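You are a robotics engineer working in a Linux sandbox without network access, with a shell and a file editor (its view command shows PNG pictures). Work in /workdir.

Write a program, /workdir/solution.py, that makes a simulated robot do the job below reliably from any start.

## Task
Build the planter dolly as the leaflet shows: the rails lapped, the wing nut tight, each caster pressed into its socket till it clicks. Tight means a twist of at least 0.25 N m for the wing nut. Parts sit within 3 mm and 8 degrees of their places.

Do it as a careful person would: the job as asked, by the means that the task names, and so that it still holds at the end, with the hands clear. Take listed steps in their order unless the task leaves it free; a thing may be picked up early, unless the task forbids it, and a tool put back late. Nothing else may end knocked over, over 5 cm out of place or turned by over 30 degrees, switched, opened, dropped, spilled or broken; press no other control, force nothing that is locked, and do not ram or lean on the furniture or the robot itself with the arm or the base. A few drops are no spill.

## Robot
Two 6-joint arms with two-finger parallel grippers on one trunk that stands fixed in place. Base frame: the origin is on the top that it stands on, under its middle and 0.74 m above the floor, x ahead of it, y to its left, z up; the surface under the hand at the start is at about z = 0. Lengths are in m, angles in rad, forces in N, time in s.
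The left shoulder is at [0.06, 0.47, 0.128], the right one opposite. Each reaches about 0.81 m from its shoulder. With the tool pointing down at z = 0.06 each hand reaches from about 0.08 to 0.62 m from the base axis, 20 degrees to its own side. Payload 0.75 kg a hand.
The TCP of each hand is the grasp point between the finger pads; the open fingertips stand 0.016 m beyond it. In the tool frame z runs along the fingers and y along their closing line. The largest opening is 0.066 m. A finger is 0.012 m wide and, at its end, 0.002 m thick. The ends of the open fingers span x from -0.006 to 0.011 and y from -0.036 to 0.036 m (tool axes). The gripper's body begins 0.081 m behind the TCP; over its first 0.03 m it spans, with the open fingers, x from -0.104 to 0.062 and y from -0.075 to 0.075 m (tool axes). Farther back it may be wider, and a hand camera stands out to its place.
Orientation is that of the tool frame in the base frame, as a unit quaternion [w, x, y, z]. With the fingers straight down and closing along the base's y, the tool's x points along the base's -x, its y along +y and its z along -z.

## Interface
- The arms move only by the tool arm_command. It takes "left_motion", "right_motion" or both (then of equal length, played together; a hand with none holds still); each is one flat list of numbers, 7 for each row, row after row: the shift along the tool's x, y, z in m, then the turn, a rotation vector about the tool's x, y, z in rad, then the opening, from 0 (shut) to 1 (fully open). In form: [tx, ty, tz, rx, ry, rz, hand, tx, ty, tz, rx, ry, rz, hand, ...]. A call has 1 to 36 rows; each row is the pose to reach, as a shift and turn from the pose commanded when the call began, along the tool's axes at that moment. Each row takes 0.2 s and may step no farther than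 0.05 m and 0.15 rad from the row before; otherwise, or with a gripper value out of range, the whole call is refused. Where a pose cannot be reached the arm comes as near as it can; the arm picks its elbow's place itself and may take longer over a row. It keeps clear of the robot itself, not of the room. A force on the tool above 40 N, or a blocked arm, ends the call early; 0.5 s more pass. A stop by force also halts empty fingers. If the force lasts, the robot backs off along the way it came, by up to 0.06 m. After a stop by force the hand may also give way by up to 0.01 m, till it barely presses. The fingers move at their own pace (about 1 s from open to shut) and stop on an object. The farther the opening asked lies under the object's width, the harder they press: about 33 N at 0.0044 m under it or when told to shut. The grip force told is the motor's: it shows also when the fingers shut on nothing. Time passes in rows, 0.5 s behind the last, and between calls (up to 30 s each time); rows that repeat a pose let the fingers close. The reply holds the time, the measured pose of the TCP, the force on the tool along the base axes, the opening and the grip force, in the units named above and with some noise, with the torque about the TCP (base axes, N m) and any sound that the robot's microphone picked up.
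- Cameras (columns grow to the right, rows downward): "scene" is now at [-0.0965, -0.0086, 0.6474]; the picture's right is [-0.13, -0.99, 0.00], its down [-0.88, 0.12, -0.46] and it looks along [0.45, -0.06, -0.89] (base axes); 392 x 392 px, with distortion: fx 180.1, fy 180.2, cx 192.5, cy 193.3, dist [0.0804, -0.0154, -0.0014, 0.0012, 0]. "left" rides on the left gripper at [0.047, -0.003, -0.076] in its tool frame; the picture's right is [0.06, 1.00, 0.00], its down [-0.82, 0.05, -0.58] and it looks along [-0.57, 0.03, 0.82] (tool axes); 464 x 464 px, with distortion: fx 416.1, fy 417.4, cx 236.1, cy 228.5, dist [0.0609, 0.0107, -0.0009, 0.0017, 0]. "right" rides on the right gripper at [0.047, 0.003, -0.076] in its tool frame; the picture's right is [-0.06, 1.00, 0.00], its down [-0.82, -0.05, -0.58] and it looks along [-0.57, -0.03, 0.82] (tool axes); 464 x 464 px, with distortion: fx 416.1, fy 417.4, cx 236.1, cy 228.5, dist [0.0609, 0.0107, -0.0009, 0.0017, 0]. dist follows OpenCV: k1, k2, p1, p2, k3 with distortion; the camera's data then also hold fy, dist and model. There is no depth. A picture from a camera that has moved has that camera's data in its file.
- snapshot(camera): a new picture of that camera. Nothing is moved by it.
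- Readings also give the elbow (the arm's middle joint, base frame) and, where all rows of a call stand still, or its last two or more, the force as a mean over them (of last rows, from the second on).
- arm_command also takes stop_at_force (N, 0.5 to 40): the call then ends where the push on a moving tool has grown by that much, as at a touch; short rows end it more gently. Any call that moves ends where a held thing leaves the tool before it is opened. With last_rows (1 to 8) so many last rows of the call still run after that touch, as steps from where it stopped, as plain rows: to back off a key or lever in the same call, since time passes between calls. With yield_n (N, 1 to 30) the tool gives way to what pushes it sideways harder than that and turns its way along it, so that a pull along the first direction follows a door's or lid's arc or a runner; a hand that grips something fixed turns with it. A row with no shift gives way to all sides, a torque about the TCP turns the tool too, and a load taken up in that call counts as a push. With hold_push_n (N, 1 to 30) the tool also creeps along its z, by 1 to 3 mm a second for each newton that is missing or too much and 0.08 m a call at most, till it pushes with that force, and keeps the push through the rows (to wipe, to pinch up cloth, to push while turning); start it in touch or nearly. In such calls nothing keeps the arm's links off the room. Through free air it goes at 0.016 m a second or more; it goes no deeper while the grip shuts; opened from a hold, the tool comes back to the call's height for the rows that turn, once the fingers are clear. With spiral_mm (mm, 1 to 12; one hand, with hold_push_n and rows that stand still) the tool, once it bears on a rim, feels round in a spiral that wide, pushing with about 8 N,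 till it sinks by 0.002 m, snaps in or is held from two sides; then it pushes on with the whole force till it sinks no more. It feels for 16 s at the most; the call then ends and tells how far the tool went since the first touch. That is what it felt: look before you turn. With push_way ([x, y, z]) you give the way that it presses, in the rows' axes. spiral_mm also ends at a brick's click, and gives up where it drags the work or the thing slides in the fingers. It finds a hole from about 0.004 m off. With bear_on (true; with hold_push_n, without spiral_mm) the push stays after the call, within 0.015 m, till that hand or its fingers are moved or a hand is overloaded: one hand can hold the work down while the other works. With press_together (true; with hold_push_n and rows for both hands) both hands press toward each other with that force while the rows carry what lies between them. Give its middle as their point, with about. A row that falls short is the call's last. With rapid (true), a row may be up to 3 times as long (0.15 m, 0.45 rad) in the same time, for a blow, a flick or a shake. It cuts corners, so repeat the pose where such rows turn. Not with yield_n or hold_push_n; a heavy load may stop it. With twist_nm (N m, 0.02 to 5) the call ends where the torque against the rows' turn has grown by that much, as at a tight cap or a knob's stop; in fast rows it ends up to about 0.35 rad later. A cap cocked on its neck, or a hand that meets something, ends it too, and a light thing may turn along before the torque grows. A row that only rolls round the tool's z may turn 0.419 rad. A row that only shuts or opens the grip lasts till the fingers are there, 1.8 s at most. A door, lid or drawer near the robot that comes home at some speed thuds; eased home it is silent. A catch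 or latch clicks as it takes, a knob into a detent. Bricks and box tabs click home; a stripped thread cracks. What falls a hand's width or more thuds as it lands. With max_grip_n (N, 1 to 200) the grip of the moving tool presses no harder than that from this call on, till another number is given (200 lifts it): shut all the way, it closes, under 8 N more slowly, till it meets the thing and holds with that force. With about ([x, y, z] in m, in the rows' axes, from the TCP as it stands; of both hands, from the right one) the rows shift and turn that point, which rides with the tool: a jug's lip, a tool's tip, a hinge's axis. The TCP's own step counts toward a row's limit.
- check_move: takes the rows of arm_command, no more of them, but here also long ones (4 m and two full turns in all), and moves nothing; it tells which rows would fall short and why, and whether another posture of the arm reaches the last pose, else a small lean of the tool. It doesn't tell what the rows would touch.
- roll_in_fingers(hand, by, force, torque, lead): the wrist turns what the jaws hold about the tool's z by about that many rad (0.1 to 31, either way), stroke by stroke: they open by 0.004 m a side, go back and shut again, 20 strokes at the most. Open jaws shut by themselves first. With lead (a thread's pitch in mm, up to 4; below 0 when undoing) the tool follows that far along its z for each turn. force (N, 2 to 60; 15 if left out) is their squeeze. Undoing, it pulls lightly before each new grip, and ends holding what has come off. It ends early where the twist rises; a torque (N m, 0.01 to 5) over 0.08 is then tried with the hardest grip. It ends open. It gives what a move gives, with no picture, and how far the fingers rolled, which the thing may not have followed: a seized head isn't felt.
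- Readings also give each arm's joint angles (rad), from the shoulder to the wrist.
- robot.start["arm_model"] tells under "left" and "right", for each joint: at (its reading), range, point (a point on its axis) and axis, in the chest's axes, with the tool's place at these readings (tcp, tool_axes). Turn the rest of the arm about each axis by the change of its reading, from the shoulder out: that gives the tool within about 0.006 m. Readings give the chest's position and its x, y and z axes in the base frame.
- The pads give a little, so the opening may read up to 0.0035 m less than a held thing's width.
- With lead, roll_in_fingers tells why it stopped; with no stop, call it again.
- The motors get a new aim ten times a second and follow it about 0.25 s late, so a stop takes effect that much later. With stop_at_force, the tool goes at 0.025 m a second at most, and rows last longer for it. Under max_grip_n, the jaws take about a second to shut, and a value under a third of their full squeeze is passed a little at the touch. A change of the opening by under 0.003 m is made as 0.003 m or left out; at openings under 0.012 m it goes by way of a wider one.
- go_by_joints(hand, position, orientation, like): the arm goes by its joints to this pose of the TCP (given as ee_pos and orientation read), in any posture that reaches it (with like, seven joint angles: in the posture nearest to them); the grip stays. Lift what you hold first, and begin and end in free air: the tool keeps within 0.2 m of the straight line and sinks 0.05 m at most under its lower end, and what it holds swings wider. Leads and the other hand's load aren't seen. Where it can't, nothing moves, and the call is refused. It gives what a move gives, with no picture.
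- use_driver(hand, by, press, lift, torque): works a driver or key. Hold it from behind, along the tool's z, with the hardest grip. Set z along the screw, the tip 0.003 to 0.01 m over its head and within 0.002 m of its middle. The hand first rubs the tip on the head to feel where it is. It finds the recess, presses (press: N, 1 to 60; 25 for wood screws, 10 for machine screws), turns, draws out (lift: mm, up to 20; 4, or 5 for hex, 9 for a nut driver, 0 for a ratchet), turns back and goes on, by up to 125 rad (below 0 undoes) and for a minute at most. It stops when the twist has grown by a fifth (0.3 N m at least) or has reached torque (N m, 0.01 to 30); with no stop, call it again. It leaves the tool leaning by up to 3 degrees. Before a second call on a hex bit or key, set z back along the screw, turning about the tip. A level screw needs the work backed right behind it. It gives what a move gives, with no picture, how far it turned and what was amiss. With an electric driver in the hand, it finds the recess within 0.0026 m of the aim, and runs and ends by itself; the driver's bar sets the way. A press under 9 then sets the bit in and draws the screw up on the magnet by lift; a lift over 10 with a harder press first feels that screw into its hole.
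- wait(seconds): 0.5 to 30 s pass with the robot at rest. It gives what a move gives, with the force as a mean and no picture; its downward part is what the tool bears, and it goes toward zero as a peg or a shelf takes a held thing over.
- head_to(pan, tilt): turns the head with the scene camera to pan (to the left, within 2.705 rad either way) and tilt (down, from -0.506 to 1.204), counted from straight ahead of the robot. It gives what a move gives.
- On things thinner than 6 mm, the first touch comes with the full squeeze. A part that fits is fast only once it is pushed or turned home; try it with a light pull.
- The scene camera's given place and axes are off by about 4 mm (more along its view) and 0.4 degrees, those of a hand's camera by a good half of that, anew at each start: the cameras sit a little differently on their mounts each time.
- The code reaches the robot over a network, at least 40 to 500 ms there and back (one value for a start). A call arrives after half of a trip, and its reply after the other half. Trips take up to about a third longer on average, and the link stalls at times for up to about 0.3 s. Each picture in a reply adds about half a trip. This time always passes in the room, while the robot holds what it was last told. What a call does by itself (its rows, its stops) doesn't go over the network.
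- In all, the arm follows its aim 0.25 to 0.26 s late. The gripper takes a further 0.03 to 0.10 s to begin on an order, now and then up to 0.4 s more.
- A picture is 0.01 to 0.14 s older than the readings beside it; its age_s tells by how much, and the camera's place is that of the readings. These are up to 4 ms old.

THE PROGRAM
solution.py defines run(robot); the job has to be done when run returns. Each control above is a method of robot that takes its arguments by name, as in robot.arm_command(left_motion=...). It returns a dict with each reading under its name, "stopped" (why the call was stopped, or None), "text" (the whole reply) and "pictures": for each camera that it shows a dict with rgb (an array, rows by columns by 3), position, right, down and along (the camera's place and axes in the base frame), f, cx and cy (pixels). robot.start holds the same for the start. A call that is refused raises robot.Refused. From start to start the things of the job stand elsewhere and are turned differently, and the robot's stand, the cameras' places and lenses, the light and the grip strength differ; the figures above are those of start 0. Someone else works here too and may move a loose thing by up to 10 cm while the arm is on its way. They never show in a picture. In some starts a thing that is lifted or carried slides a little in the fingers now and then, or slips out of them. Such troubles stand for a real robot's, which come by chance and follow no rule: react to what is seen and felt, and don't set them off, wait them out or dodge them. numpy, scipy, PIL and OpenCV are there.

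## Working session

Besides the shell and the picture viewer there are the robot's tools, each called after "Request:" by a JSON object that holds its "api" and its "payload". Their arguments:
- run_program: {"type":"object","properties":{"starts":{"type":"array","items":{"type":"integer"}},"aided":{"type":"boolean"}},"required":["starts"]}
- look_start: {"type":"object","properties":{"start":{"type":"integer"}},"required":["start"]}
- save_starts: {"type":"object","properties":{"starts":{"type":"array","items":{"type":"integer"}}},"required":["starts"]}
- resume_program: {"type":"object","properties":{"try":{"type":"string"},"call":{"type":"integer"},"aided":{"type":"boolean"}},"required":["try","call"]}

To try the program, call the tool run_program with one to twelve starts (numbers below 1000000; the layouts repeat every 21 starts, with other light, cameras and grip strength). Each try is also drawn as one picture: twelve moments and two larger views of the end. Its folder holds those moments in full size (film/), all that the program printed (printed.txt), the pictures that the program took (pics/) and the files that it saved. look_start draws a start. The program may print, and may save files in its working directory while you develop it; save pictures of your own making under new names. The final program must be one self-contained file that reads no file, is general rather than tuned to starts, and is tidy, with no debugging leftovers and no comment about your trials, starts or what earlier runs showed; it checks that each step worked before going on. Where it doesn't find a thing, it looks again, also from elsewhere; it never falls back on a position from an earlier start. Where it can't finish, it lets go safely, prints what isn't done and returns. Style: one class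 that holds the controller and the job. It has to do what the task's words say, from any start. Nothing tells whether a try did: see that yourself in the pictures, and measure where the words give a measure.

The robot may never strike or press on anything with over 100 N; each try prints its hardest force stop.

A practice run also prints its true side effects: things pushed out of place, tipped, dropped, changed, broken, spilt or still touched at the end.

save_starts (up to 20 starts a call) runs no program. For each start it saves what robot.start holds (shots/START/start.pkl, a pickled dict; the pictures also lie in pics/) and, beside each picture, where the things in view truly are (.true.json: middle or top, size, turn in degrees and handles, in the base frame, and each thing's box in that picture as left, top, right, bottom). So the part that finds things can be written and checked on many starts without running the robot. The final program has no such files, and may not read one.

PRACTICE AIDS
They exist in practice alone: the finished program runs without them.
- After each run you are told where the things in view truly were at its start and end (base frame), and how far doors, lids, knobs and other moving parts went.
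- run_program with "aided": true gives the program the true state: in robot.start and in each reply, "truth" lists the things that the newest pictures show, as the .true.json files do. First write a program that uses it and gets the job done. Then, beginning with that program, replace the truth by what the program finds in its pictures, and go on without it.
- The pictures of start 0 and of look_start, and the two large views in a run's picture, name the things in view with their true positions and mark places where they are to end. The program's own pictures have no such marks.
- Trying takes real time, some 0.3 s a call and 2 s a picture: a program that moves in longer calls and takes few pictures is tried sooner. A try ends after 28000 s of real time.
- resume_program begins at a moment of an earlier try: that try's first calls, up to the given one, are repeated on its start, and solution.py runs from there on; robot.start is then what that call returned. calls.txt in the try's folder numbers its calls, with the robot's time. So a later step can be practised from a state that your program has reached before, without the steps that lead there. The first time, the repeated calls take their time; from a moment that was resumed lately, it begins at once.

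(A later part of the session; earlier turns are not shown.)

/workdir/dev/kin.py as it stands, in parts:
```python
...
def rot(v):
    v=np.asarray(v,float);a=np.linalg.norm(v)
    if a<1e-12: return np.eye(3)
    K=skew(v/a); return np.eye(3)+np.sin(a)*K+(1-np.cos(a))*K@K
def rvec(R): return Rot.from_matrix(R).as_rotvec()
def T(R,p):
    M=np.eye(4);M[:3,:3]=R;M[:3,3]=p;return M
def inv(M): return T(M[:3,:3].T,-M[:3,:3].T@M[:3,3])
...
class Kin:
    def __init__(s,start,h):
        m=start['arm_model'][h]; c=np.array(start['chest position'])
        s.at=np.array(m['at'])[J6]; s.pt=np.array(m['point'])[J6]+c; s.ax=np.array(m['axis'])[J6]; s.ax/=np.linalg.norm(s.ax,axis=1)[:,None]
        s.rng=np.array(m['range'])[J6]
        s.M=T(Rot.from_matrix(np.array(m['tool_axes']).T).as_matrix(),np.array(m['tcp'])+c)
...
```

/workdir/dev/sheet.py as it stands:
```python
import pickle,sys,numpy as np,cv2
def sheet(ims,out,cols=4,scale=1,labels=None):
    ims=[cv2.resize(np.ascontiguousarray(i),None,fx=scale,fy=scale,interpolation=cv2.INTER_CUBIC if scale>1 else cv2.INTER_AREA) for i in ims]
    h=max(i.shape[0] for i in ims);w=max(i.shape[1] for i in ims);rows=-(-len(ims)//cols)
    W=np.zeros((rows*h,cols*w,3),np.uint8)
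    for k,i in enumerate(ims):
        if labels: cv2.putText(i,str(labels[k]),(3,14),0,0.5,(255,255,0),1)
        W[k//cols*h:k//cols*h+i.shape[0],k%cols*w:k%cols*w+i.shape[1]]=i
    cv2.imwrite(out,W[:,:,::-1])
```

View /workdir/tmp/a.png

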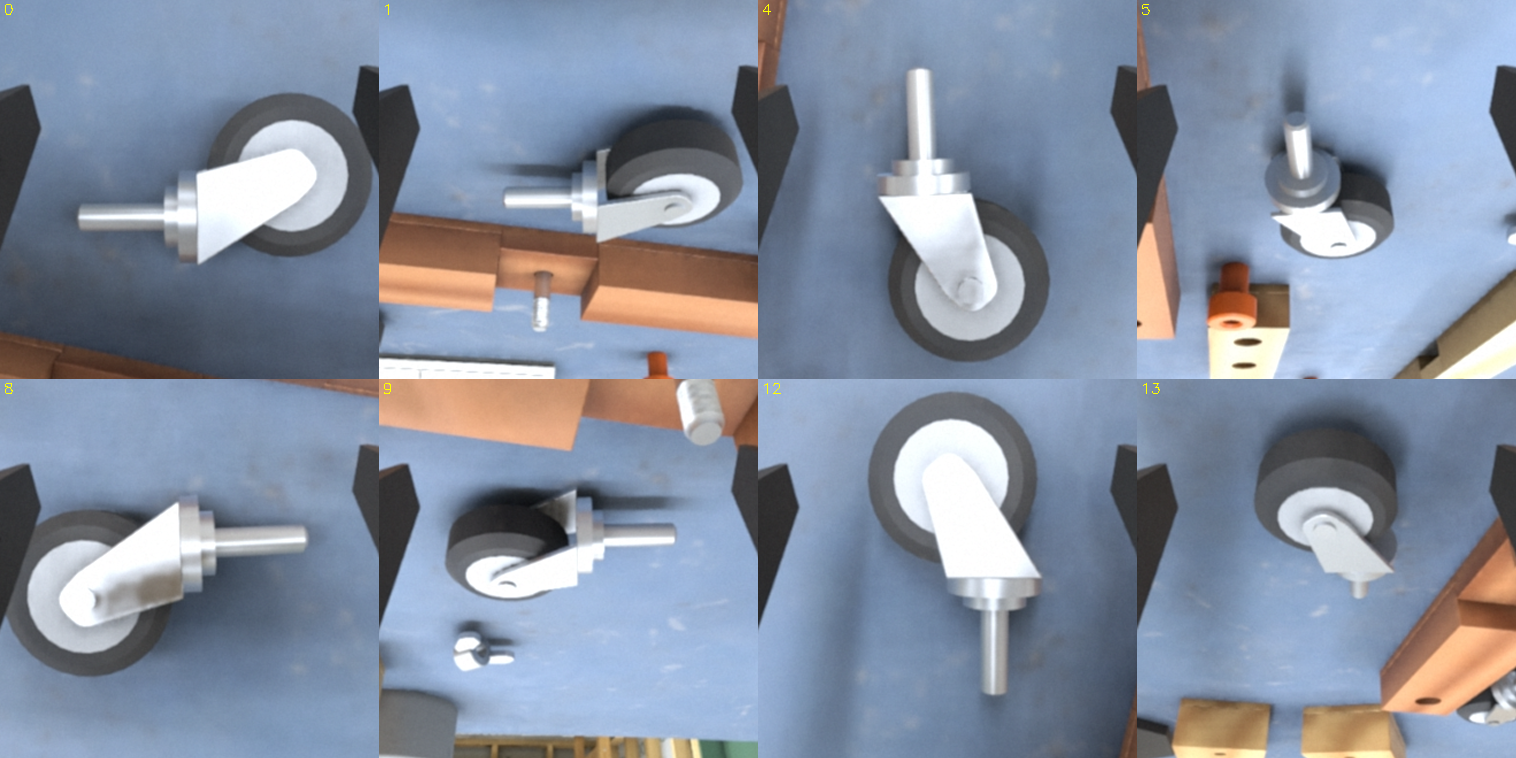

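View /workdir/tmp/b.png

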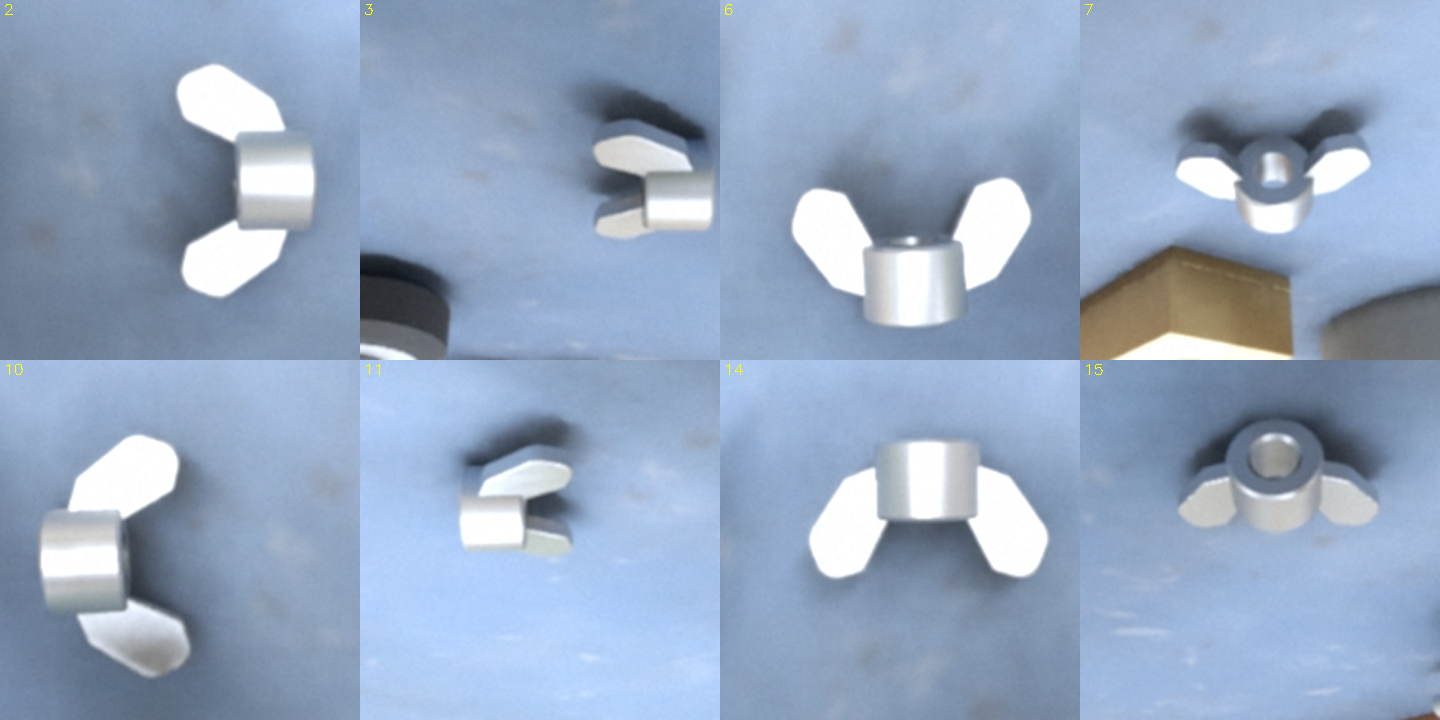

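View /workdir/tmp/c.png

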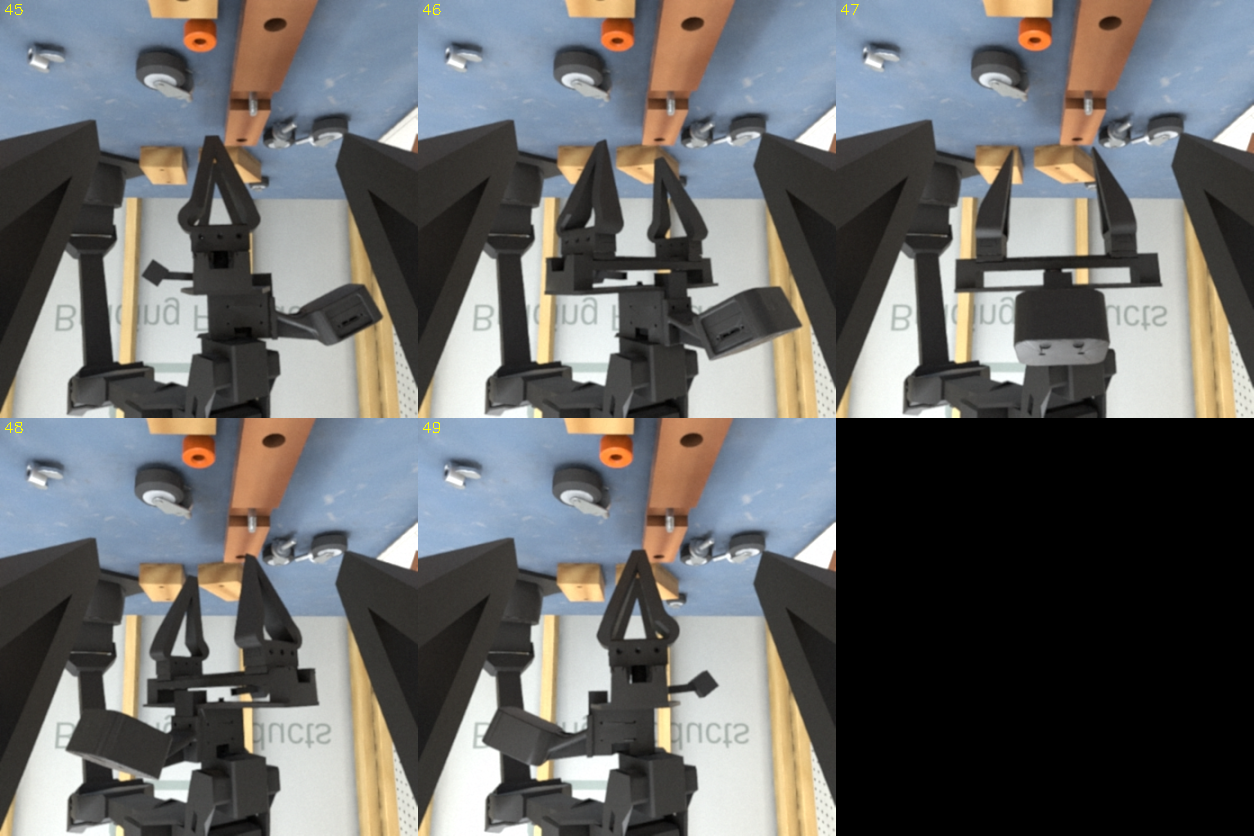

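```bash
cd /workdir; python3 - <<'E'
import sys; sys.path.insert(0,'/workdir/dev')
from sheet import *
st,log=pickle.load(open('runs/007_start0/log.pkl','rb'))
idx=[i for i,l in enumerate(log) if l['tag']=='fingers']
idx=[idx[k] for k in (0,2,5,7,9,12)]
g=lambda a:(255*(a/255.)**0.6).astype(np.uint8)
sheet([g(log[i]['pic']['rgb']) for i in idx],'tmp/a.png',3,1,idx)
idx=[i for i,l in enumerate(log) if l['tag'] in('bolt','hole','socket','cross','crosshole')]
idx=idx[:12]
sheet([log[i]['pic']['rgb'][130:330,130:330] for i in idx],'tmp/b.png',4,1.7,idx)
E
```

```text
(no output)
```

View /workdir/tmp/a.png

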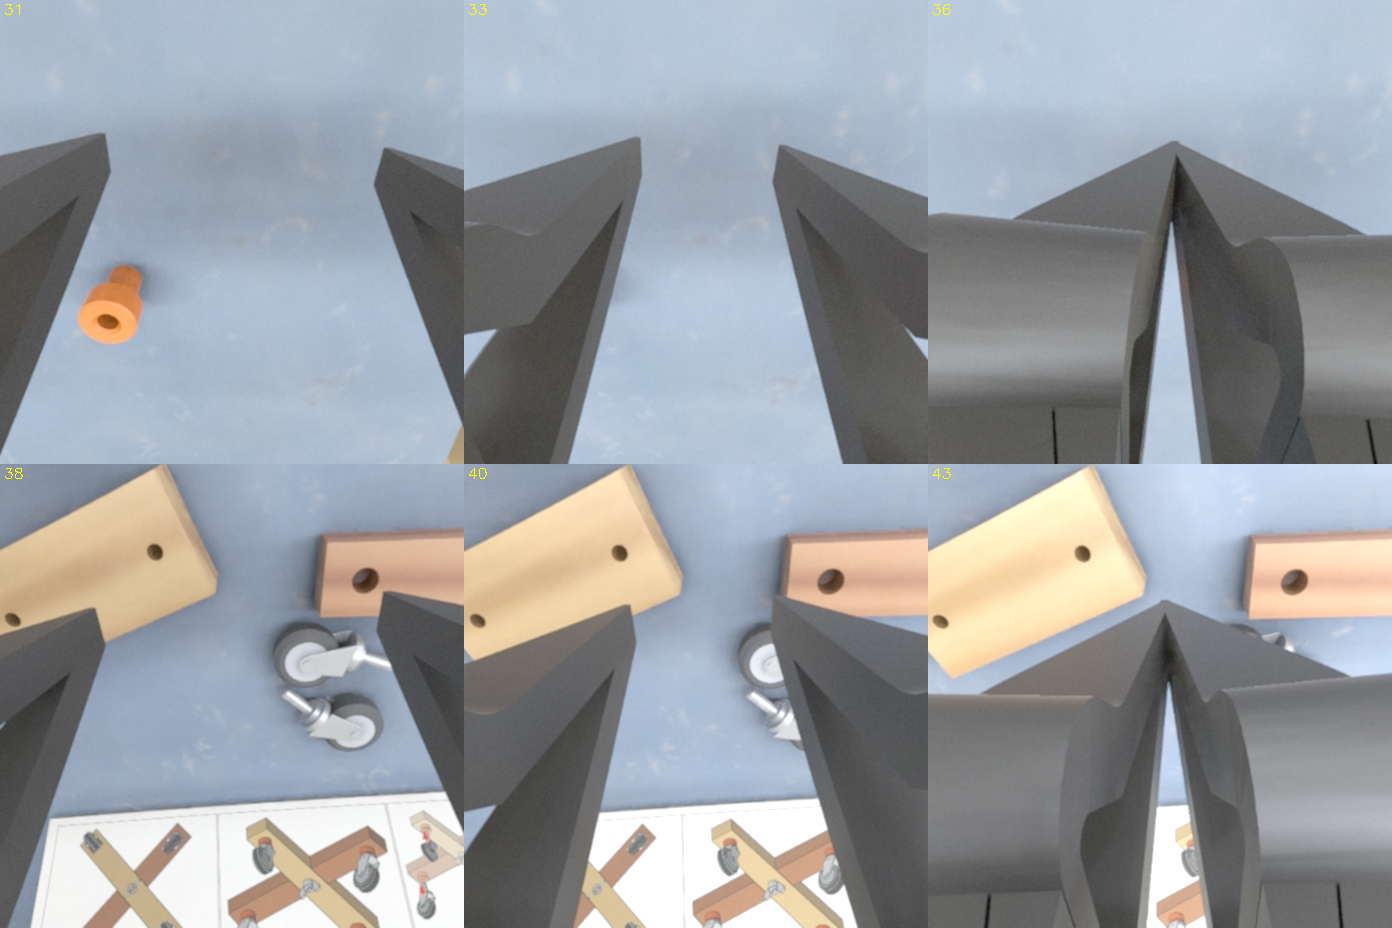

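View /workdir/tmp/b.png

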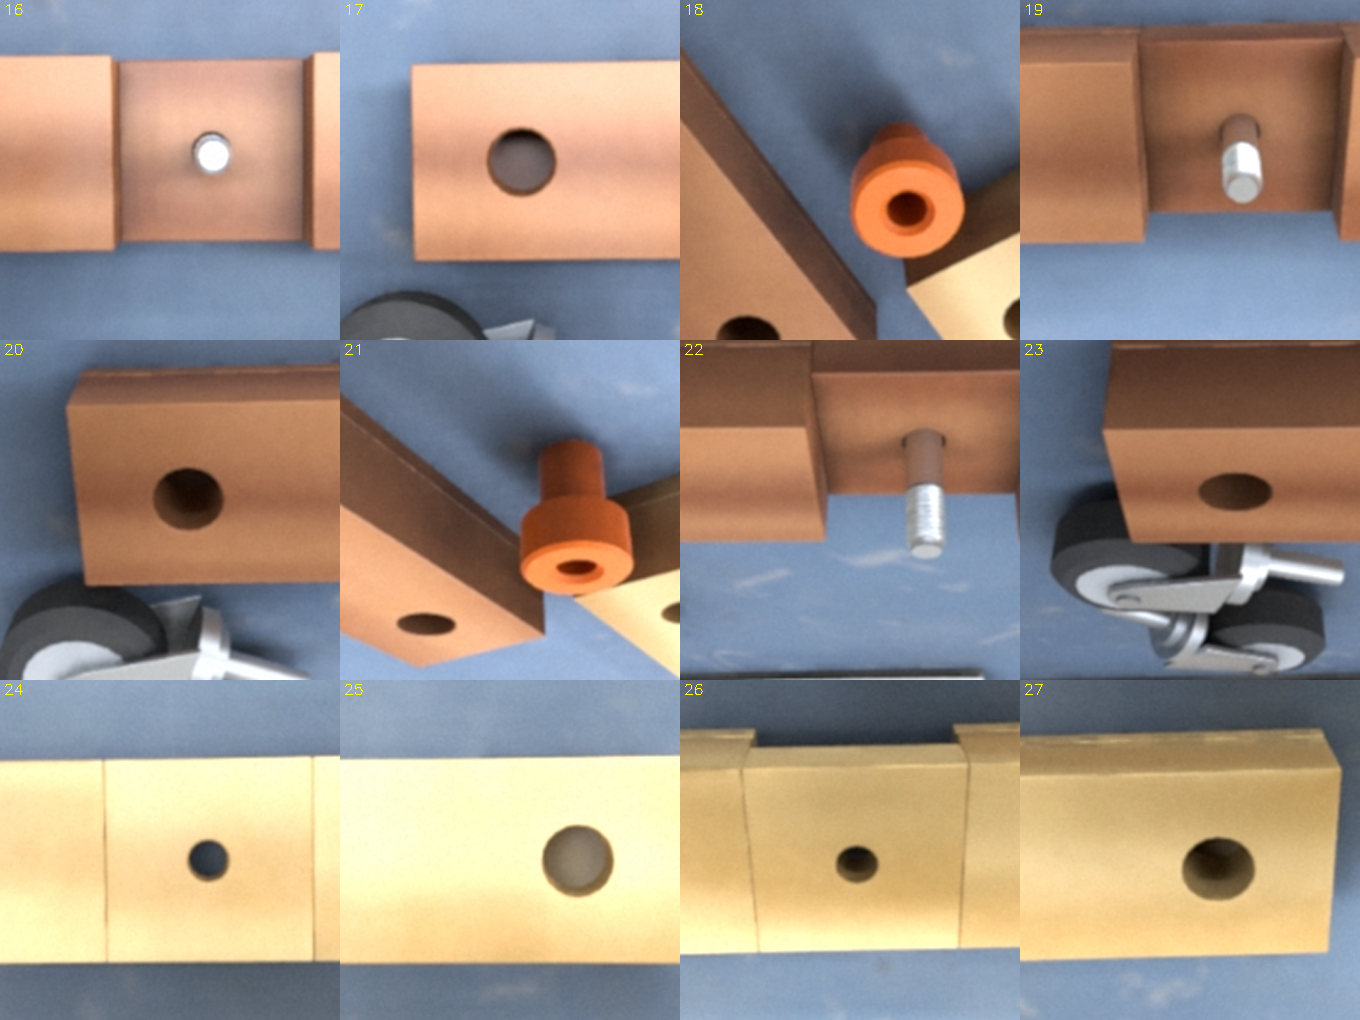

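```bash
cd /workdir; cat > dev/vis.py <<'E'
import math
import numpy as np, cv2
from types import SimpleNamespace as Rec
from scipy.spatial import ConvexHull
from kin import rot, rvec, T, inv
MM=0.001
def apply(M,P): return P@M[:3,:3].T+M[:3,3]
def hull(points):
    P=np.asarray(points,float)
    planes=np.unique(np.round(ConvexHull(P).equations,6),axis=0)
    mid=(P.max(0)+P.min(0))/2
    return Rec(points=P,planes=planes,mid=mid,radius=np.linalg.norm(P-mid,axis=1).max())
def unit(v): return v/np.maximum(np.linalg.norm(v,axis=-1,keepdims=True),1e-12)
def piece(edges,solids):
    return Rec(a=np.array([e[0] for e in edges])*MM,b=np.array([e[1] for e in edges])*MM,n1=unit(np.array([e[2] for e in edges],float)),n2=unit(np.array([e[3] for e in edges],float)),
               crease=np.array([e[4] for e in edges],float),solids=[hull(np.array(s)*MM) for s in solids])
def lathe(profile,at=(0,0,0),axis='z',sides=32,crease=1.0,split=()):
    """profile: (radius, height) going up the outside."""
    ang=np.arange(sides+1)*2*math.pi/sides; order={'z':[0,1,2],'y':[1,2,0]}[axis]
    pt=lambda r,z,a:np.array([r*math.cos(a),r*math.sin(a),z])[order]
    prof=np.array(profile,float); d=np.diff(prof,axis=0); nr=unit(np.c_[d[:,1],-d[:,0]]); edges=[]
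    for a0,a1 in zip(ang,ang[1:]):
        h=(a1-a0)/2
        for k,(r,z) in enumerate(prof):
            if 0<k<len(prof)-1 and r>0:
                edges.append((pt(r,z,a0)+at,pt(r,z,a1)+at,pt(*nr[k-1],a0+h),pt(*nr[k],a0+h),crease*(nr[k-1]@nr[k]<0.9)))
            if k<len(prof)-1 and nr[k][0]>0.1:
                edges.append((pt(r,z,a0)+at,pt(*prof[k+1],a0)+at,pt(*nr[k],a0-h),pt(*nr[k],a0+h),0))
    cuts=[0,*split,len(prof)]
    return piece(edges,[[pt(r,z,a)+at for r,z in prof[i:j] for a in ang[:-1]] for i,j in zip(cuts,cuts[1:])])
def prism(outline,y0,y1,convex=None,crease=1.0):
    """outline: (x, z) corners, anticlockwise; pulled from y0 to y1."""
    O=np.array(outline,float); d=np.roll(O,-1,0)-O; nr=unit(np.c_[d[:,1],0*d[:,0],-d[:,0]]); edges=[]
    pt=lambda k,y:np.array([O[k%len(O),0],y,O[k%len(O),1]])
    for k in range(len(O)):
        edges+=[(pt(k,y0),pt(k+1,y0),nr[k],(0,-1,0),crease),(pt(k,y1),pt(k+1,y1),nr[k],(0,1,0),crease),(pt(k,y0),pt(k,y1),nr[k-1],nr[k],crease*(nr[k-1]@nr[k]<0.5))]
    return piece(edges,[[(x,y,z) for x,z in c for y in (y0,y1)] for c in convex or [outline]])
def ring(x,z,r,up=1,weight=1.0):
    ang=np.arange(25)*2*math.pi/24; P=np.c_[x+r*np.cos(ang),r*np.sin(ang),z+0*ang]
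    return piece([(a,b,(0,0,up),(0,0,up),weight) for a,b in zip(P,P[1:])],[])
def join(*parts):
    cat=lambda k:np.concatenate([getattr(p,k) for p in parts])
    return Rec(a=cat('a'),b=cat('b'),n1=cat('n1'),n2=cat('n2'),crease=cat('crease'),solids=[s for p in parts for s in p.solids])
def hidden(solids,eye,P,grow=-0.00012):
    out=np.zeros(len(P),bool); D=P-eye; L=np.einsum('ij,ij->i',D,D)
    for s in solids:
        t=np.clip(D@(s.mid-eye)/L,0,1)
        near=np.flatnonzero(~out&(np.linalg.norm(eye+D*t[:,None]-s.mid,axis=1)<s.radius+max(grow,0)*2))
        if len(near):
            room=grow-(s.planes[:,:3]@eye+s.planes[:,3]); rate=D[near]@s.planes[:,:3].T
            rate[np.abs(rate)<1e-12]=1e-12; t=room/rate
            out[near]=np.where(rate<0,t,0).max(1).clip(0)<np.where(rate>0,t,1).min(1).clip(None,1)
    return out
def view(pic):
    K=np.array([[pic['f'],0,pic['cx']],[0,pic.get('fy',pic['f']),pic['cy']],[0,0,1]]); h,w=pic['rgb'].shape[:2]
    N=K.copy();N[1,1]=K[0,0]
    mx,my=cv2.initUndistortRectifyMap(K,np.array(pic['dist'],float),None,N,(w,h),cv2.CV_32FC1)
    rgb=cv2.remap(pic['rgb'],mx,my,cv2.INTER_CUBIC,borderMode=cv2.BORDER_REPLICATE)
    valid=(mx>1)&(my>1)&(mx<w-2)&(my<h-2)
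    U,_,V=np.linalg.svd(np.array([pic['right'],pic['down'],pic['along']]).T)
    c=cv2.GaussianBlur(np.sqrt(rgb.astype(np.float32)+8)*16,(0,0),0.7)
    feat=np.dstack([c.mean(2)*0.7,(c[...,0]-c[...,2])*1.3,(c[...,1]-(c[...,0]+c[...,2])/2)*1.3])
    gx=cv2.Sobel(feat,cv2.CV_32F,1,0,scale=1/8);gy=cv2.Sobel(feat,cv2.CV_32F,0,1,scale=1/8)
    return Rec(rgb=rgb,f=K[0,0],c=K[:2,2],pose=T(U@V,pic['position']),free=valid,gx=gx,gy=gy)
def project(v,P): return P[...,:2]/P[...,2:]*v.f+v.c
def samples(model,X,v,others=(),gap=5.0):
    """visible edge points (model frame), their directions and weights; X: model in the camera frame"""
    eye=inv(X)[:3,3]; to=eye-model.a
    f1=np.einsum('ij,ij->i',model.n1,to)>0; f2=np.einsum('ij,ij->i',model.n2,to)>0
    w=np.where(f1!=f2,1.0,np.where(f1&f2,model.crease,0)); k=np.flatnonzero(w>0)
    a,b=model.a[k],model.b[k]; A,B=apply(X,a),apply(X,b)
    A[:,2]=A[:,2].clip(0.05);B[:,2]=B[:,2].clip(0.05)
    px=np.linalg.norm(project(v,A)-project(v,B),axis=1); n=np.ceil(px/gap).clip(1,150).astype(int)
    i=np.repeat(np.arange(len(k)),n); t=(np.arange(len(i))-np.repeat(np.cumsum(n)-n,n)+0.5)/n[i]
    P=a[i]+(b-a)[i]*t[:,None]; D=unit(b-a)[i]; W=(w[k]*np.minimum(px/n/gap,1))[i]
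    C=apply(X,P); uv=np.rint(project(v,np.c_[C[:,:2],C[:,2].clip(0.02)])).astype(int); h,wd=v.free.shape
    ok=(C[:,2]>0.02)&(uv[:,0]>=0)&(uv[:,1]>=0)&(uv[:,0]<wd)&(uv[:,1]<h)
    ok[ok]=v.free[uv[ok,1],uv[ok,0]]
    ok[ok]=~hidden(model.solids,eye,P[ok])
    for m,Y in others:
        Yi=inv(Y); ok[ok]=~hidden(m.solids,Yi[:3,3],apply(Yi,C[ok]))
    return P[ok],D[ok],W[ok]
def normals(v,C,D):
    t=unit(D[:,:2]*C[:,2:]-C[:,:2]*D[:,2:]); return np.c_[-t[:,1],t[:,0]]
def strength(v,uv,n,reach):
    s=np.arange(-reach,reach+1,dtype=np.float32); G=(uv[:,None,:]+n[:,None,:]*s[None,:,None]).astype(np.float32)
    gx=cv2.remap(v.gx,G,None,cv2.INTER_LINEAR);gy=cv2.remap(v.gy,G,None,cv2.INTER_LINEAR)
    nx,ny=n[:,0,None,None].astype(np.float32),n[:,1,None,None].astype(np.float32)
    across=((gx*nx+gy*ny)**2).sum(2); whole=(gx*gx+gy*gy).sum(2)+1e-3
    return s,np.sqrt(across)*(across/whole)**2
def match(v,uv,n,reach):
    s,E=strength(v,uv,n,reach+1)
    mid=E[:,1:-1]; peak=(mid>=E[:,:-2])&(mid>E[:,2:])&(mid>1.2)
    good=peak*mid/(mid+5)*np.exp(-0.5*(s[1:-1]/(0.7*reach))**2)
    j=good.argmax(1); i=np.arange(len(j)); e0,e1,e2=E[i,j],E[i,j+1],E[i,j+2]
    off=s[j+1]+np.clip(0.5*(e0-e2)/np.minimum(e0-2*e1+e2,-1e-6),-0.5,0.5)
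    return off,np.where(good[i,j]>0,e1/(e1+5),0)
def draw(v,items,scale=2,crop=None):
    im=cv2.resize(v.rgb,None,fx=scale,fy=scale,interpolation=cv2.INTER_CUBIC)
    for k,(m,X) in enumerate(items):
        P,D,W=samples(m,X,v,[o for j,o in enumerate(items) if j!=k],3)
        for u in (project(v,apply(X,P))+0.5)*scale-0.5: cv2.circle(im,(int(round(u[0])),int(round(u[1]))),0 if scale<2 else 1,(255,0,255) if k%2==0 else (0,255,0),-1)
    return im
def twist(x): return T(rot(x[3:]),x[:3])
def fit(model,X,v,sigma=(.01,.01,.01,.1,.1,.1),reaches=(14,10,7,5,4,3,2,2),others=()):
    X0=X; prior=np.diag(1/np.array(sigma)**2)
    for reach in reaches:
        P,D,W=samples(model,X,v,others)
        if len(P)<8: return X,0
        C=apply(X,P); n=normals(v,C,D@X[:3,:3].T); uv=project(v,C)
        off,q=match(v,uv,n,reach)
        g=np.c_[n*v.f,-(n*(uv-v.c)).sum(1)]/C[:,2:]; g=g@X[:3,:3]; J=np.c_[g,np.cross(P,g)]
        E=inv(X0)@X; e=np.r_[E[:3,3],rvec(E[:3,:3])]; x=np.zeros(6)
        for it in range(4):
            w=W*q/(1+((off-J@x)/(0.25*reach))**2)**2/(0.4*reach)**2
            x=np.linalg.solve(J.T@(J*w[:,None])+prior,J.T@(w*off)-prior@e)
        X=X@twist(x)
    return X,float((W*q*np.exp(-0.5*(off-J@x)**2)).sum()/W.sum())
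E
cat > dev/cad.py <<'E'
from vis import *
def box(x0,x1,z0,z1): return [(x0,z0),(x1,z0),(x1,z1),(x0,z1)]
DEF=dict(L=150,w=22.4,H=26,nw=23,nt=23,nd=13,hx=125,hr=7.8,br=4,cr=4.6,
  sr=7.2,sh=19,sR=12,sH=31,sm=5.3,sb=3.4,
  nr=8.5,nh=13.5,wt=2,
  st=3,sl=22,c1=8,h1=4,c2=12,h2=5,wx=12,wz=40,wr=22,ww=9,hub=14.5,fy=12.5,f0=12,f1=12,fr=6.5)
def rails(p):
    p=Rec(**p)
    top=lambda:[ring(-p.hx,p.H,p.hr),ring(p.hx,p.H,p.hr)]
    b=join(prism([(-p.L,0),(p.L,0),(p.L,p.H),(p.nt,p.H),(p.nw,p.nd),(-p.nw,p.nd),(-p.nt,p.H),(-p.L,p.H)],-p.w,p.w,[box(-p.L,-p.nt,0,p.H),box(p.nt,p.L,0,p.H),box(-p.L,p.L,0,p.nd)]),*top(),
        lathe([(p.br,26),(p.br,38.8),(p.br-1.2,40),(0,40)],sides=20,crease=0))
    c=join(prism([(-p.L,0),(-p.nt,0),(-p.nw,p.nd),(p.nw,p.nd),(p.nt,0),(p.L,0),(p.L,p.H),(-p.L,p.H)],-p.w,p.w,[box(-p.L,-p.nt,0,p.H),box(p.nt,p.L,0,p.H),box(-p.L,p.L,p.nd,p.H)]),*top(),ring(0,p.H,p.cr))
    return b,c
def socket(p):
    p=Rec(**p)
    return join(lathe([(0,0),(p.sr-1,0),(p.sr,1),(p.sr,p.sh),(p.sR,p.sh),(p.sR,p.sH),(0,p.sH)],split=(4,)),ring(0,p.sH,p.sm))
WING=[(7,4.5),(14,7),(20,15.5),(20.5,18),(19,21.5),(16.5,23),(12.5,22.3),(7,12.5)]
def nut(p,wing=WING):
    p=Rec(**p)
    return join(lathe([(0,0),(p.nr,0),(p.nr,p.nh),(0,p.nh)]),prism(wing,-p.wt,p.wt),prism([(-x,z) for x,z in wing[::-1]],-p.wt,p.wt),ring(0,p.nh,4),ring(0,0,4.8,-1))
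def caster(p):
    p=Rec(**p); z1=p.h1;z2=p.h1+p.h2
    arc=[(p.wx+p.fr*math.cos(a),p.wz+p.fr*math.sin(a)) for a in np.radians([-10,25,60,95,130,155])]
    fork=[(-p.f0,z2),(p.f1,z2),*arc]
    return join(lathe([(0,-p.sl),(p.st,-p.sl),(p.st,0),(p.c1,0),(p.c1,z1),(p.c2,z1),(p.c2,z2),(0,z2)],split=(3,5),sides=24),
        prism(fork,p.fy-1.5,p.fy),prism(fork,-p.fy,1.5-p.fy),
        lathe([(0,-p.ww),(p.hub,-p.ww),(p.wr-3,-p.ww),(p.wr,-p.ww+3),(p.wr,p.ww-3),(p.wr-3,p.ww),(p.hub,p.ww),(0,p.ww)],(p.wx,0,p.wz),'y',crease=0),
        *[lathe([(p.hub+.01,s*p.ww),(p.hub,s*p.ww+s*.01),(p.hub-.01,s*p.ww)][::s],(p.wx,0,p.wz),'y') for s in (1,-1)])
def block(l,w,h,holes,r,top=None):
    top=top or w
    return join(prism(box(-l,l,0,h),-w,w),*[ring(x,h,r) for x in holes])
E
cat > dev/an3.py <<'E'
import sys,pickle; sys.path.insert(0,'/workdir/dev')
from cad import *; from sheet import sheet; from mot import *
st,log=pickle.load(open('runs/007_start0/log.pkl','rb'))
tr=st['truth']
def place(name,k=0):
    t=[t for t in tr if t['name']==name][k]; return T(rz(np.radians(t['yaw'])),[*t['centre'][:2],0])
B,C=rails(DEF);S=socket(DEF);N=nut(DEF);K=caster(DEF)
def lying(c,yaw,mid,s=1): 
    R=rz(np.radians(yaw))@rx(s*np.pi/2); return T(R,np.array(c)-R@mid)
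W={'bolt':(B,place('bolt rail')),'hole':(B,place('bolt rail')),'cross':(C,place('cross rail')),'crosshole':(C,place('cross rail')),'crossall':(C,place('cross rail')),'socket':(S,place('caster socket',3)),
 'nut':(N,lying([.145,-.063,.0085],42,[0,0,.0115])),'caster':(K,lying([.255,-.09,.0128],-168,[.011,0,.02]))}
def mask(v):
    m=np.ones(v.free.shape,np.uint8)
    cv2.fillPoly(m,[np.array([[0,150],[108,128],[116,180],[10,464],[0,464]]),np.array([[464,140],[378,120],[368,175],[464,400]])],0)
    v.free&=m>0
if __name__=='__main__':
    ims=[];lab=[]
    for i,l in enumerate(log):
        if l['tag'] in sys.argv[1:]:
            v=view(l['pic']);mask(v);m,Wp=W[l['tag']];X=inv(v.pose)@Wp
            ims.append(draw(v,[(m,X)],1));lab.append(i)
    sheet(ims,'tmp/a.png',6,0.55,lab)
E
python3 dev/an3.py caster nut bolt socket cross crossall
```

```text
(no output)
```

View /workdir/tmp/a.png

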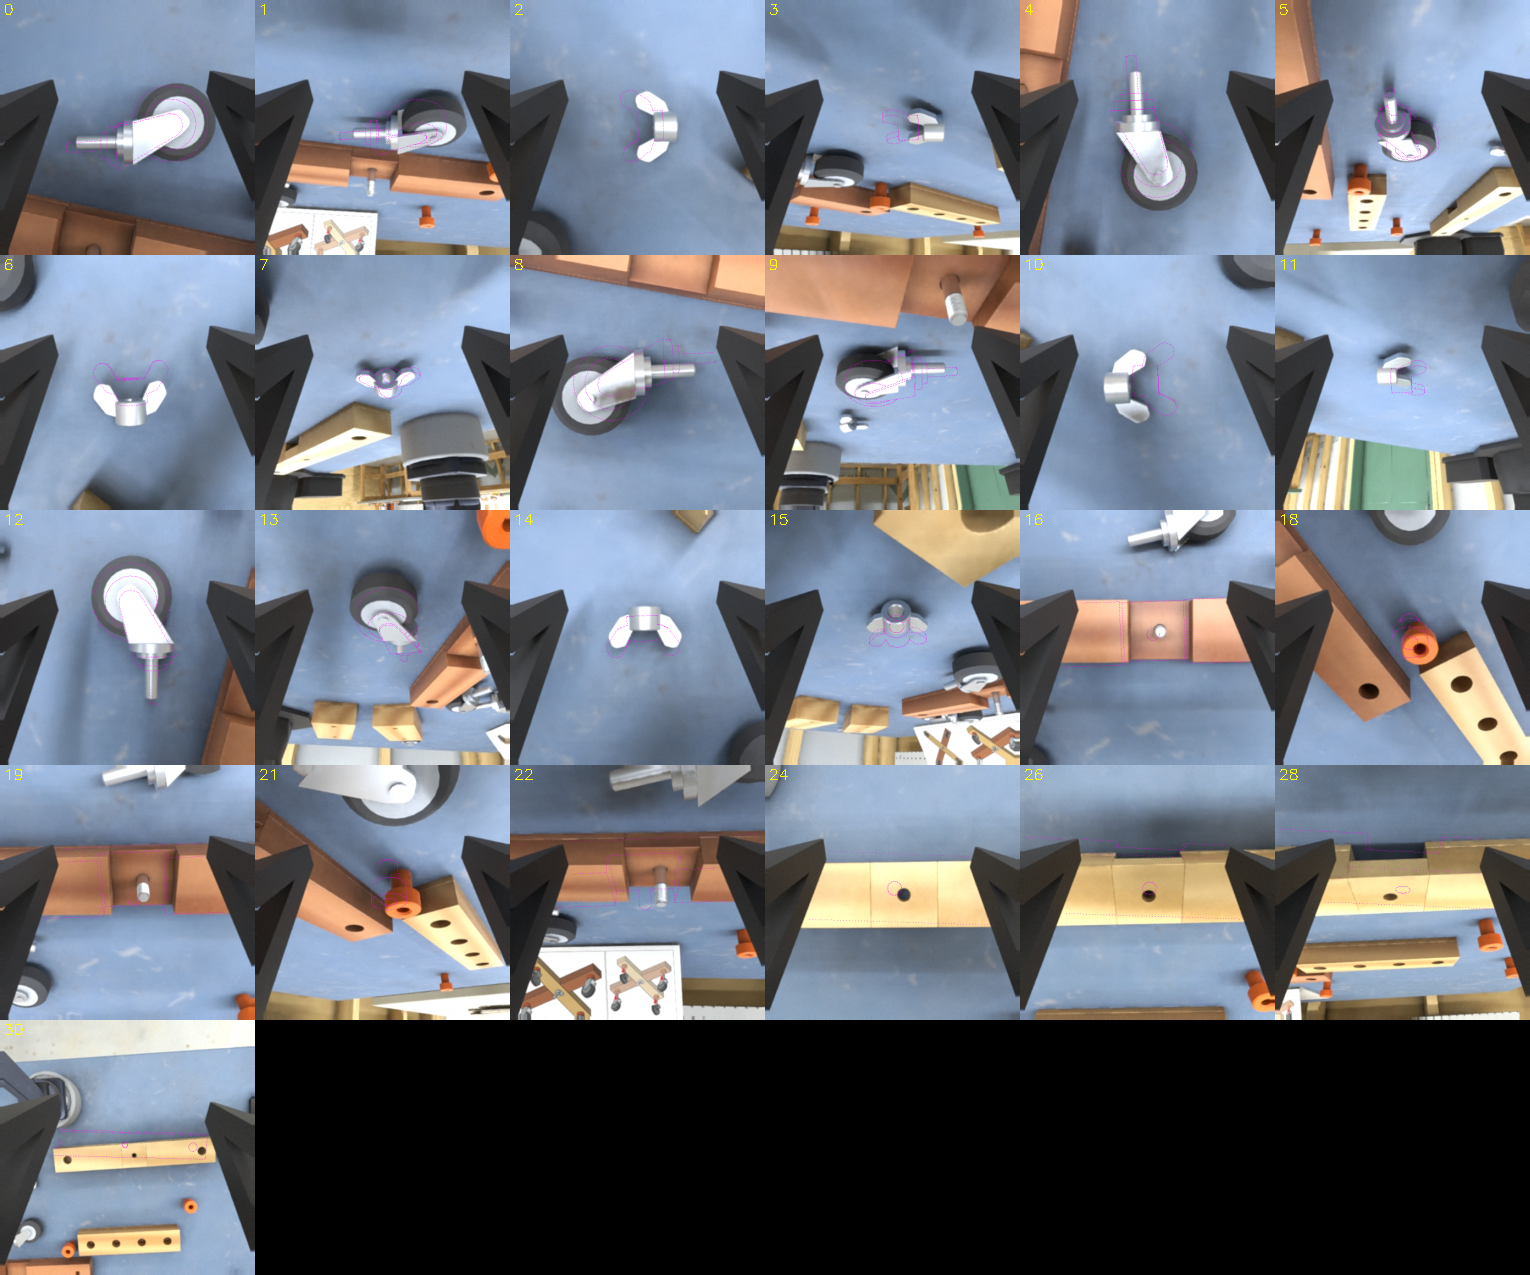

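```bash
cd /workdir; python3 - <<'E'
s=open('dev/vis.py').read()
s=s.replace("def samples(model,X,v,others=(),gap=5.0):","def samples(model,X,v,others=(),gap=5.0,full=False):").replace("    return P[ok],D[ok],W[ok]\n","    if full: return P[ok],D[ok],W[ok],k[i][ok],t[ok]\n    return P[ok],D[ok],W[ok]\n")
s+='''
def channels(v):
    if not hasattr(v,'chan'):
        whole=(v.gx**2+v.gy**2).sum(2)+1e-3; xx=(v.gx**2).sum(2);yy=(v.gy**2).sum(2);xy=(v.gx*v.gy).sum(2); out=[]
        for a in np.arange(12)*math.pi/12:
            c,s=math.cos(a),math.sin(a); across=np.maximum(c*c*xx+2*c*s*xy+s*s*yy,0); e=np.sqrt(across)*(across/whole)**4
            e=(e/(e+6)).astype(np.float32)*v.free
            e=cv2.GaussianBlur(cv2.dilate(e,np.ones((3,3),np.uint8)),(0,0),1.5)
            out.append(e)
        v.chan=np.array(out)
    return v.chan
def slide(model,X,v,span,others=(),keep=3):
    P,D,W=samples(model,X,v,others,7.0)
    if len(P)<8: return []
    C=apply(X,P); n=normals(v,C,D@X[:3,:3].T); uv=np.rint(project(v,C)).astype(int); depth=np.median(C[:,2])
    b=np.rint(np.arctan2(n[:,1],n[:,0])/math.pi*12).astype(int)%12; r=int(min(span*v.f/depth,120)/2)*2+2
    ch=np.pad(channels(v),((0,0),(r,r),(r,r))); S=np.zeros((r+1,r+1),np.float32)
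    for (x,y),k,w in zip(uv,b,W): S+=w*ch[k,y:y+2*r+1:2,x:x+2*r+1:2]
    S/=W.sum(); ys,xs=np.nonzero(S>=cv2.dilate(S,np.ones((5,5),np.uint8))); out=[]
    for j in np.argsort(-S[ys,xs])[:keep]:
        d=np.array([2*xs[j]-r,2*ys[j]-r,0])*depth/v.f; out.append((float(S[ys[j],xs[j]]),T(np.eye(3),d)@X))
    return out
def find(model,X,v,span=0.02,turns=(-.1,0,.1),sigma=(.01,.01,.01,.06,.06,.06),others=()):
    c=[]
    for a in turns:
        for z in (0.95,1,1.05):
            Y=X.copy();Y[:3,:3]=rot(np.array([0,0,a]))@X[:3,:3];Y[:3,3]*=z
            c+=slide(model,Y,v,span,others)
    c.sort(key=lambda t:-t[0])
    return max((fit(model,Y,v,sigma,(7,5,4,3,3,2,2),others) for s,Y in c[:4]),key=lambda t:t[1])
'''
open('dev/vis.py','w').write(s)
E
cat > dev/an4.py <<'E'
exec(open('/workdir/dev/an3.py').read().split("if __name__")[0])
import time
def shape(maker,tags,p,free,name,crop,scale,cols):
    items=[]
    for i,l in enumerate(log):
        if l['tag'] in tags:
            v=view(l['pic']);mask(v);t0=time.time();X,s=find(maker(p),inv(v.pose)@W[l['tag']][1],v);items.append([v,X,i,X]);print(i,round(s,2),round(time.time()-t0,2),end='; ')
    for it in range(8):
        m=maker(p);ms=[maker({**p,k:p[k]+0.05}) for k in free];reach=[5,4,4,3,3,2,2,2][it]
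        nv=len(items);H=np.zeros((6*nv+len(free),)*2);g=np.zeros(len(H));sc=[]
        for a,(v,X,i,X0) in enumerate(items):
            P,D,Wt,k,t=samples(m,X,v,gap=3,full=True);Cc=apply(X,P);n=normals(v,Cc,D@X[:3,:3].T);uv=project(v,Cc);off,q=match(v,uv,n,reach)
            gg=np.c_[n*v.f,-(n*(uv-v.c)).sum(1)]/Cc[:,2:]@X[:3,:3]
            J=np.zeros((len(P),len(H)));J[:,6*a:6*a+6]=np.c_[gg,np.cross(P,gg)]
            for b,m2 in enumerate(ms): J[:,6*nv+b]=((m2.a[k]+(m2.b-m2.a)[k]*t[:,None]-P)*gg).sum(1)/0.05
            w=Wt*q/(1+(off/(0.4*reach))**2)**2;H+=J.T@(J*w[:,None]);g+=J.T@(w*off);sc.append((Wt*q*np.exp(-.5*off**2)).sum()/Wt.sum())
            H[6*a:6*a+6,6*a:6*a+6]+=np.diag([1e4]*3+[300]*3)
        H[6*nv:,6*nv:]+=np.eye(len(free))*3
        x=np.linalg.solve(H,g)
        for a,itx in enumerate(items): itx[1]=itx[1]@twist(x[6*a:6*a+6])
        p={**p,**{k:p[k]+x[6*nv+b] for b,k in enumerate(free)}}
    print('\n',name,{k:round(float(p[k]),2) for k in free},np.round(sc,2))
    print('range ratio',[round(float(np.linalg.norm(X[:3,3])/np.linalg.norm((inv(v.pose)@W[log[i]['tag']][1])[:3,3])),3) for v,X,i,_ in items])
    m=maker(p);sheet([draw(v,[(m,X)],2)[crop] for v,X,i,_ in items],f'tmp/{name}.png',cols,scale,[x[2] for x in items])
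    return p
p=dict(DEF)
for k,(x,z) in enumerate(WING): p[f'x{k}']=x;p[f'z{k}']=z
shape(lambda p:nut(p,[(p[f'x{k}'],p[f'z{k}']) for k in range(8)]),['nut'],p,['nr','nh','wt','z0','z7']+[f'{a}{k}' for k in range(1,7) for a in 'xz' if f'{a}{k}'!='x3'],'nut',np.s_[260:660,260:660],0.9,4)
shape(caster,['caster'],p,'st sl c1 h1 c2 h2 wx wz ww hub fy f0 f1 fr'.split(),'caster',np.s_[140:800,140:800],0.58,4)
shape(socket,['socket'],p,'sr sh sR sm'.split(),'socket',np.s_[300:660,300:660],0.9,4)
shape(lambda p:rails(p)[0],['bolt','hole'],p,'w nw nt nd hx hr br'.split(),'bolt',np.s_[140:800,140:800],0.58,4)
shape(lambda p:rails(p)[1],['cross','crosshole','crossall'],p,'w nw nt nd hx hr cr'.split(),'cross',np.s_[140:800,140:800],0.58,4)
E
python3 dev/an4.py
```

```text
2 0.38 0.16; 3 0.36 0.12; 6 0.3 0.12; 7 0.44 0.12; 10 0.3 0.13; 11 0.36 0.12; 14 0.36 0.12; 15 0.42 0.11; 
 nut {'nr': 8.86, 'nh': 12.52, 'wt': 1.72, 'z0': 3.05, 'z7': 13.74, 'x1': 14.08, 'z1': 5.87, 'x2': 20.28, 'z2': 14.68, 'z3': 16.97, 'x4': 18.72, 'z4': 21.48, 'x5': 16.23, 'z5': 22.93, 'x6': 11.15, 'z6': 21.72} [0.63 0.53 0.58 0.52 0.55 0.54 0.69 0.5 ]
range ratio [1.029, 0.957, 1.025, 1.027, 0.995, 0.998, 1.004, 0.949]
0 0.38 0.17; 1 0.35 0.15; 4 0.35 0.17; 5 0.27 0.17; 8 0.37 0.18; 9 0.28 0.17; 12 0.38 0.18; 13 0.41 0.16; 
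 caster {'st': 3.12, 'sl': 22.09, 'c1': 7.89, 'h1': 5.08, 'c2': 12.01, 'h2': 3.71, 'wx': 12.78, 'wz': 38.81, 'ww': 9.06, 'hub': 14.63, 'fy': 12.24, 'f0': 12.94, 'f1': 12.5, 'fr': 6.65} [0.45 0.37 0.42 0.3  0.47 0.32 0.44 0.43]
range ratio [0.961, 0.924, 0.959, 0.959, 0.933, 0.955, 0.941, 0.935]
18 0.59 0.11; 21 0.6 0.11; 
 socket {'sr': 7.47, 'sh': 18.81, 'sR': 12.19, 'sm': 6.13} [0.63 0.65]
range ratio [1.018, 1.009]
16 0.65 0.11; 17 0.81 0.1; 19 0.6 0.12; 20 0.73 0.12; 22 0.56 0.13; 23 0.74 0.11; 
 bolt {'w': 23.29, 'nw': 23.35, 'nt': 23.79, 'nd': 12.36, 'hx': 124.17, 'hr': 7.98, 'br': 4.23} [0.73 0.81 0.58 0.72 0.61 0.74]
range ratio [1.044, 1.04, 1.024, 1.033, 0.989, 1.017]
24 0.76 0.12; 25 0.81 0.1; 26 0.68 0.11; 27 0.74 0.09; 28 0.71 0.1; 29 0.77 0.11; 30 0.65 0.11; 
 cross {'w': 22.52, 'nw': 23.23, 'nt': 23.12, 'nd': 13.33, 'hx': 124.99, 'hr': 7.76, 'cr': 4.3} [0.78 0.81 0.69 0.75 0.74 0.77 0.67]
range ratio [1.037, 1.028, 1.022, 1.032, 1.008, 1.033, 0.973]
```

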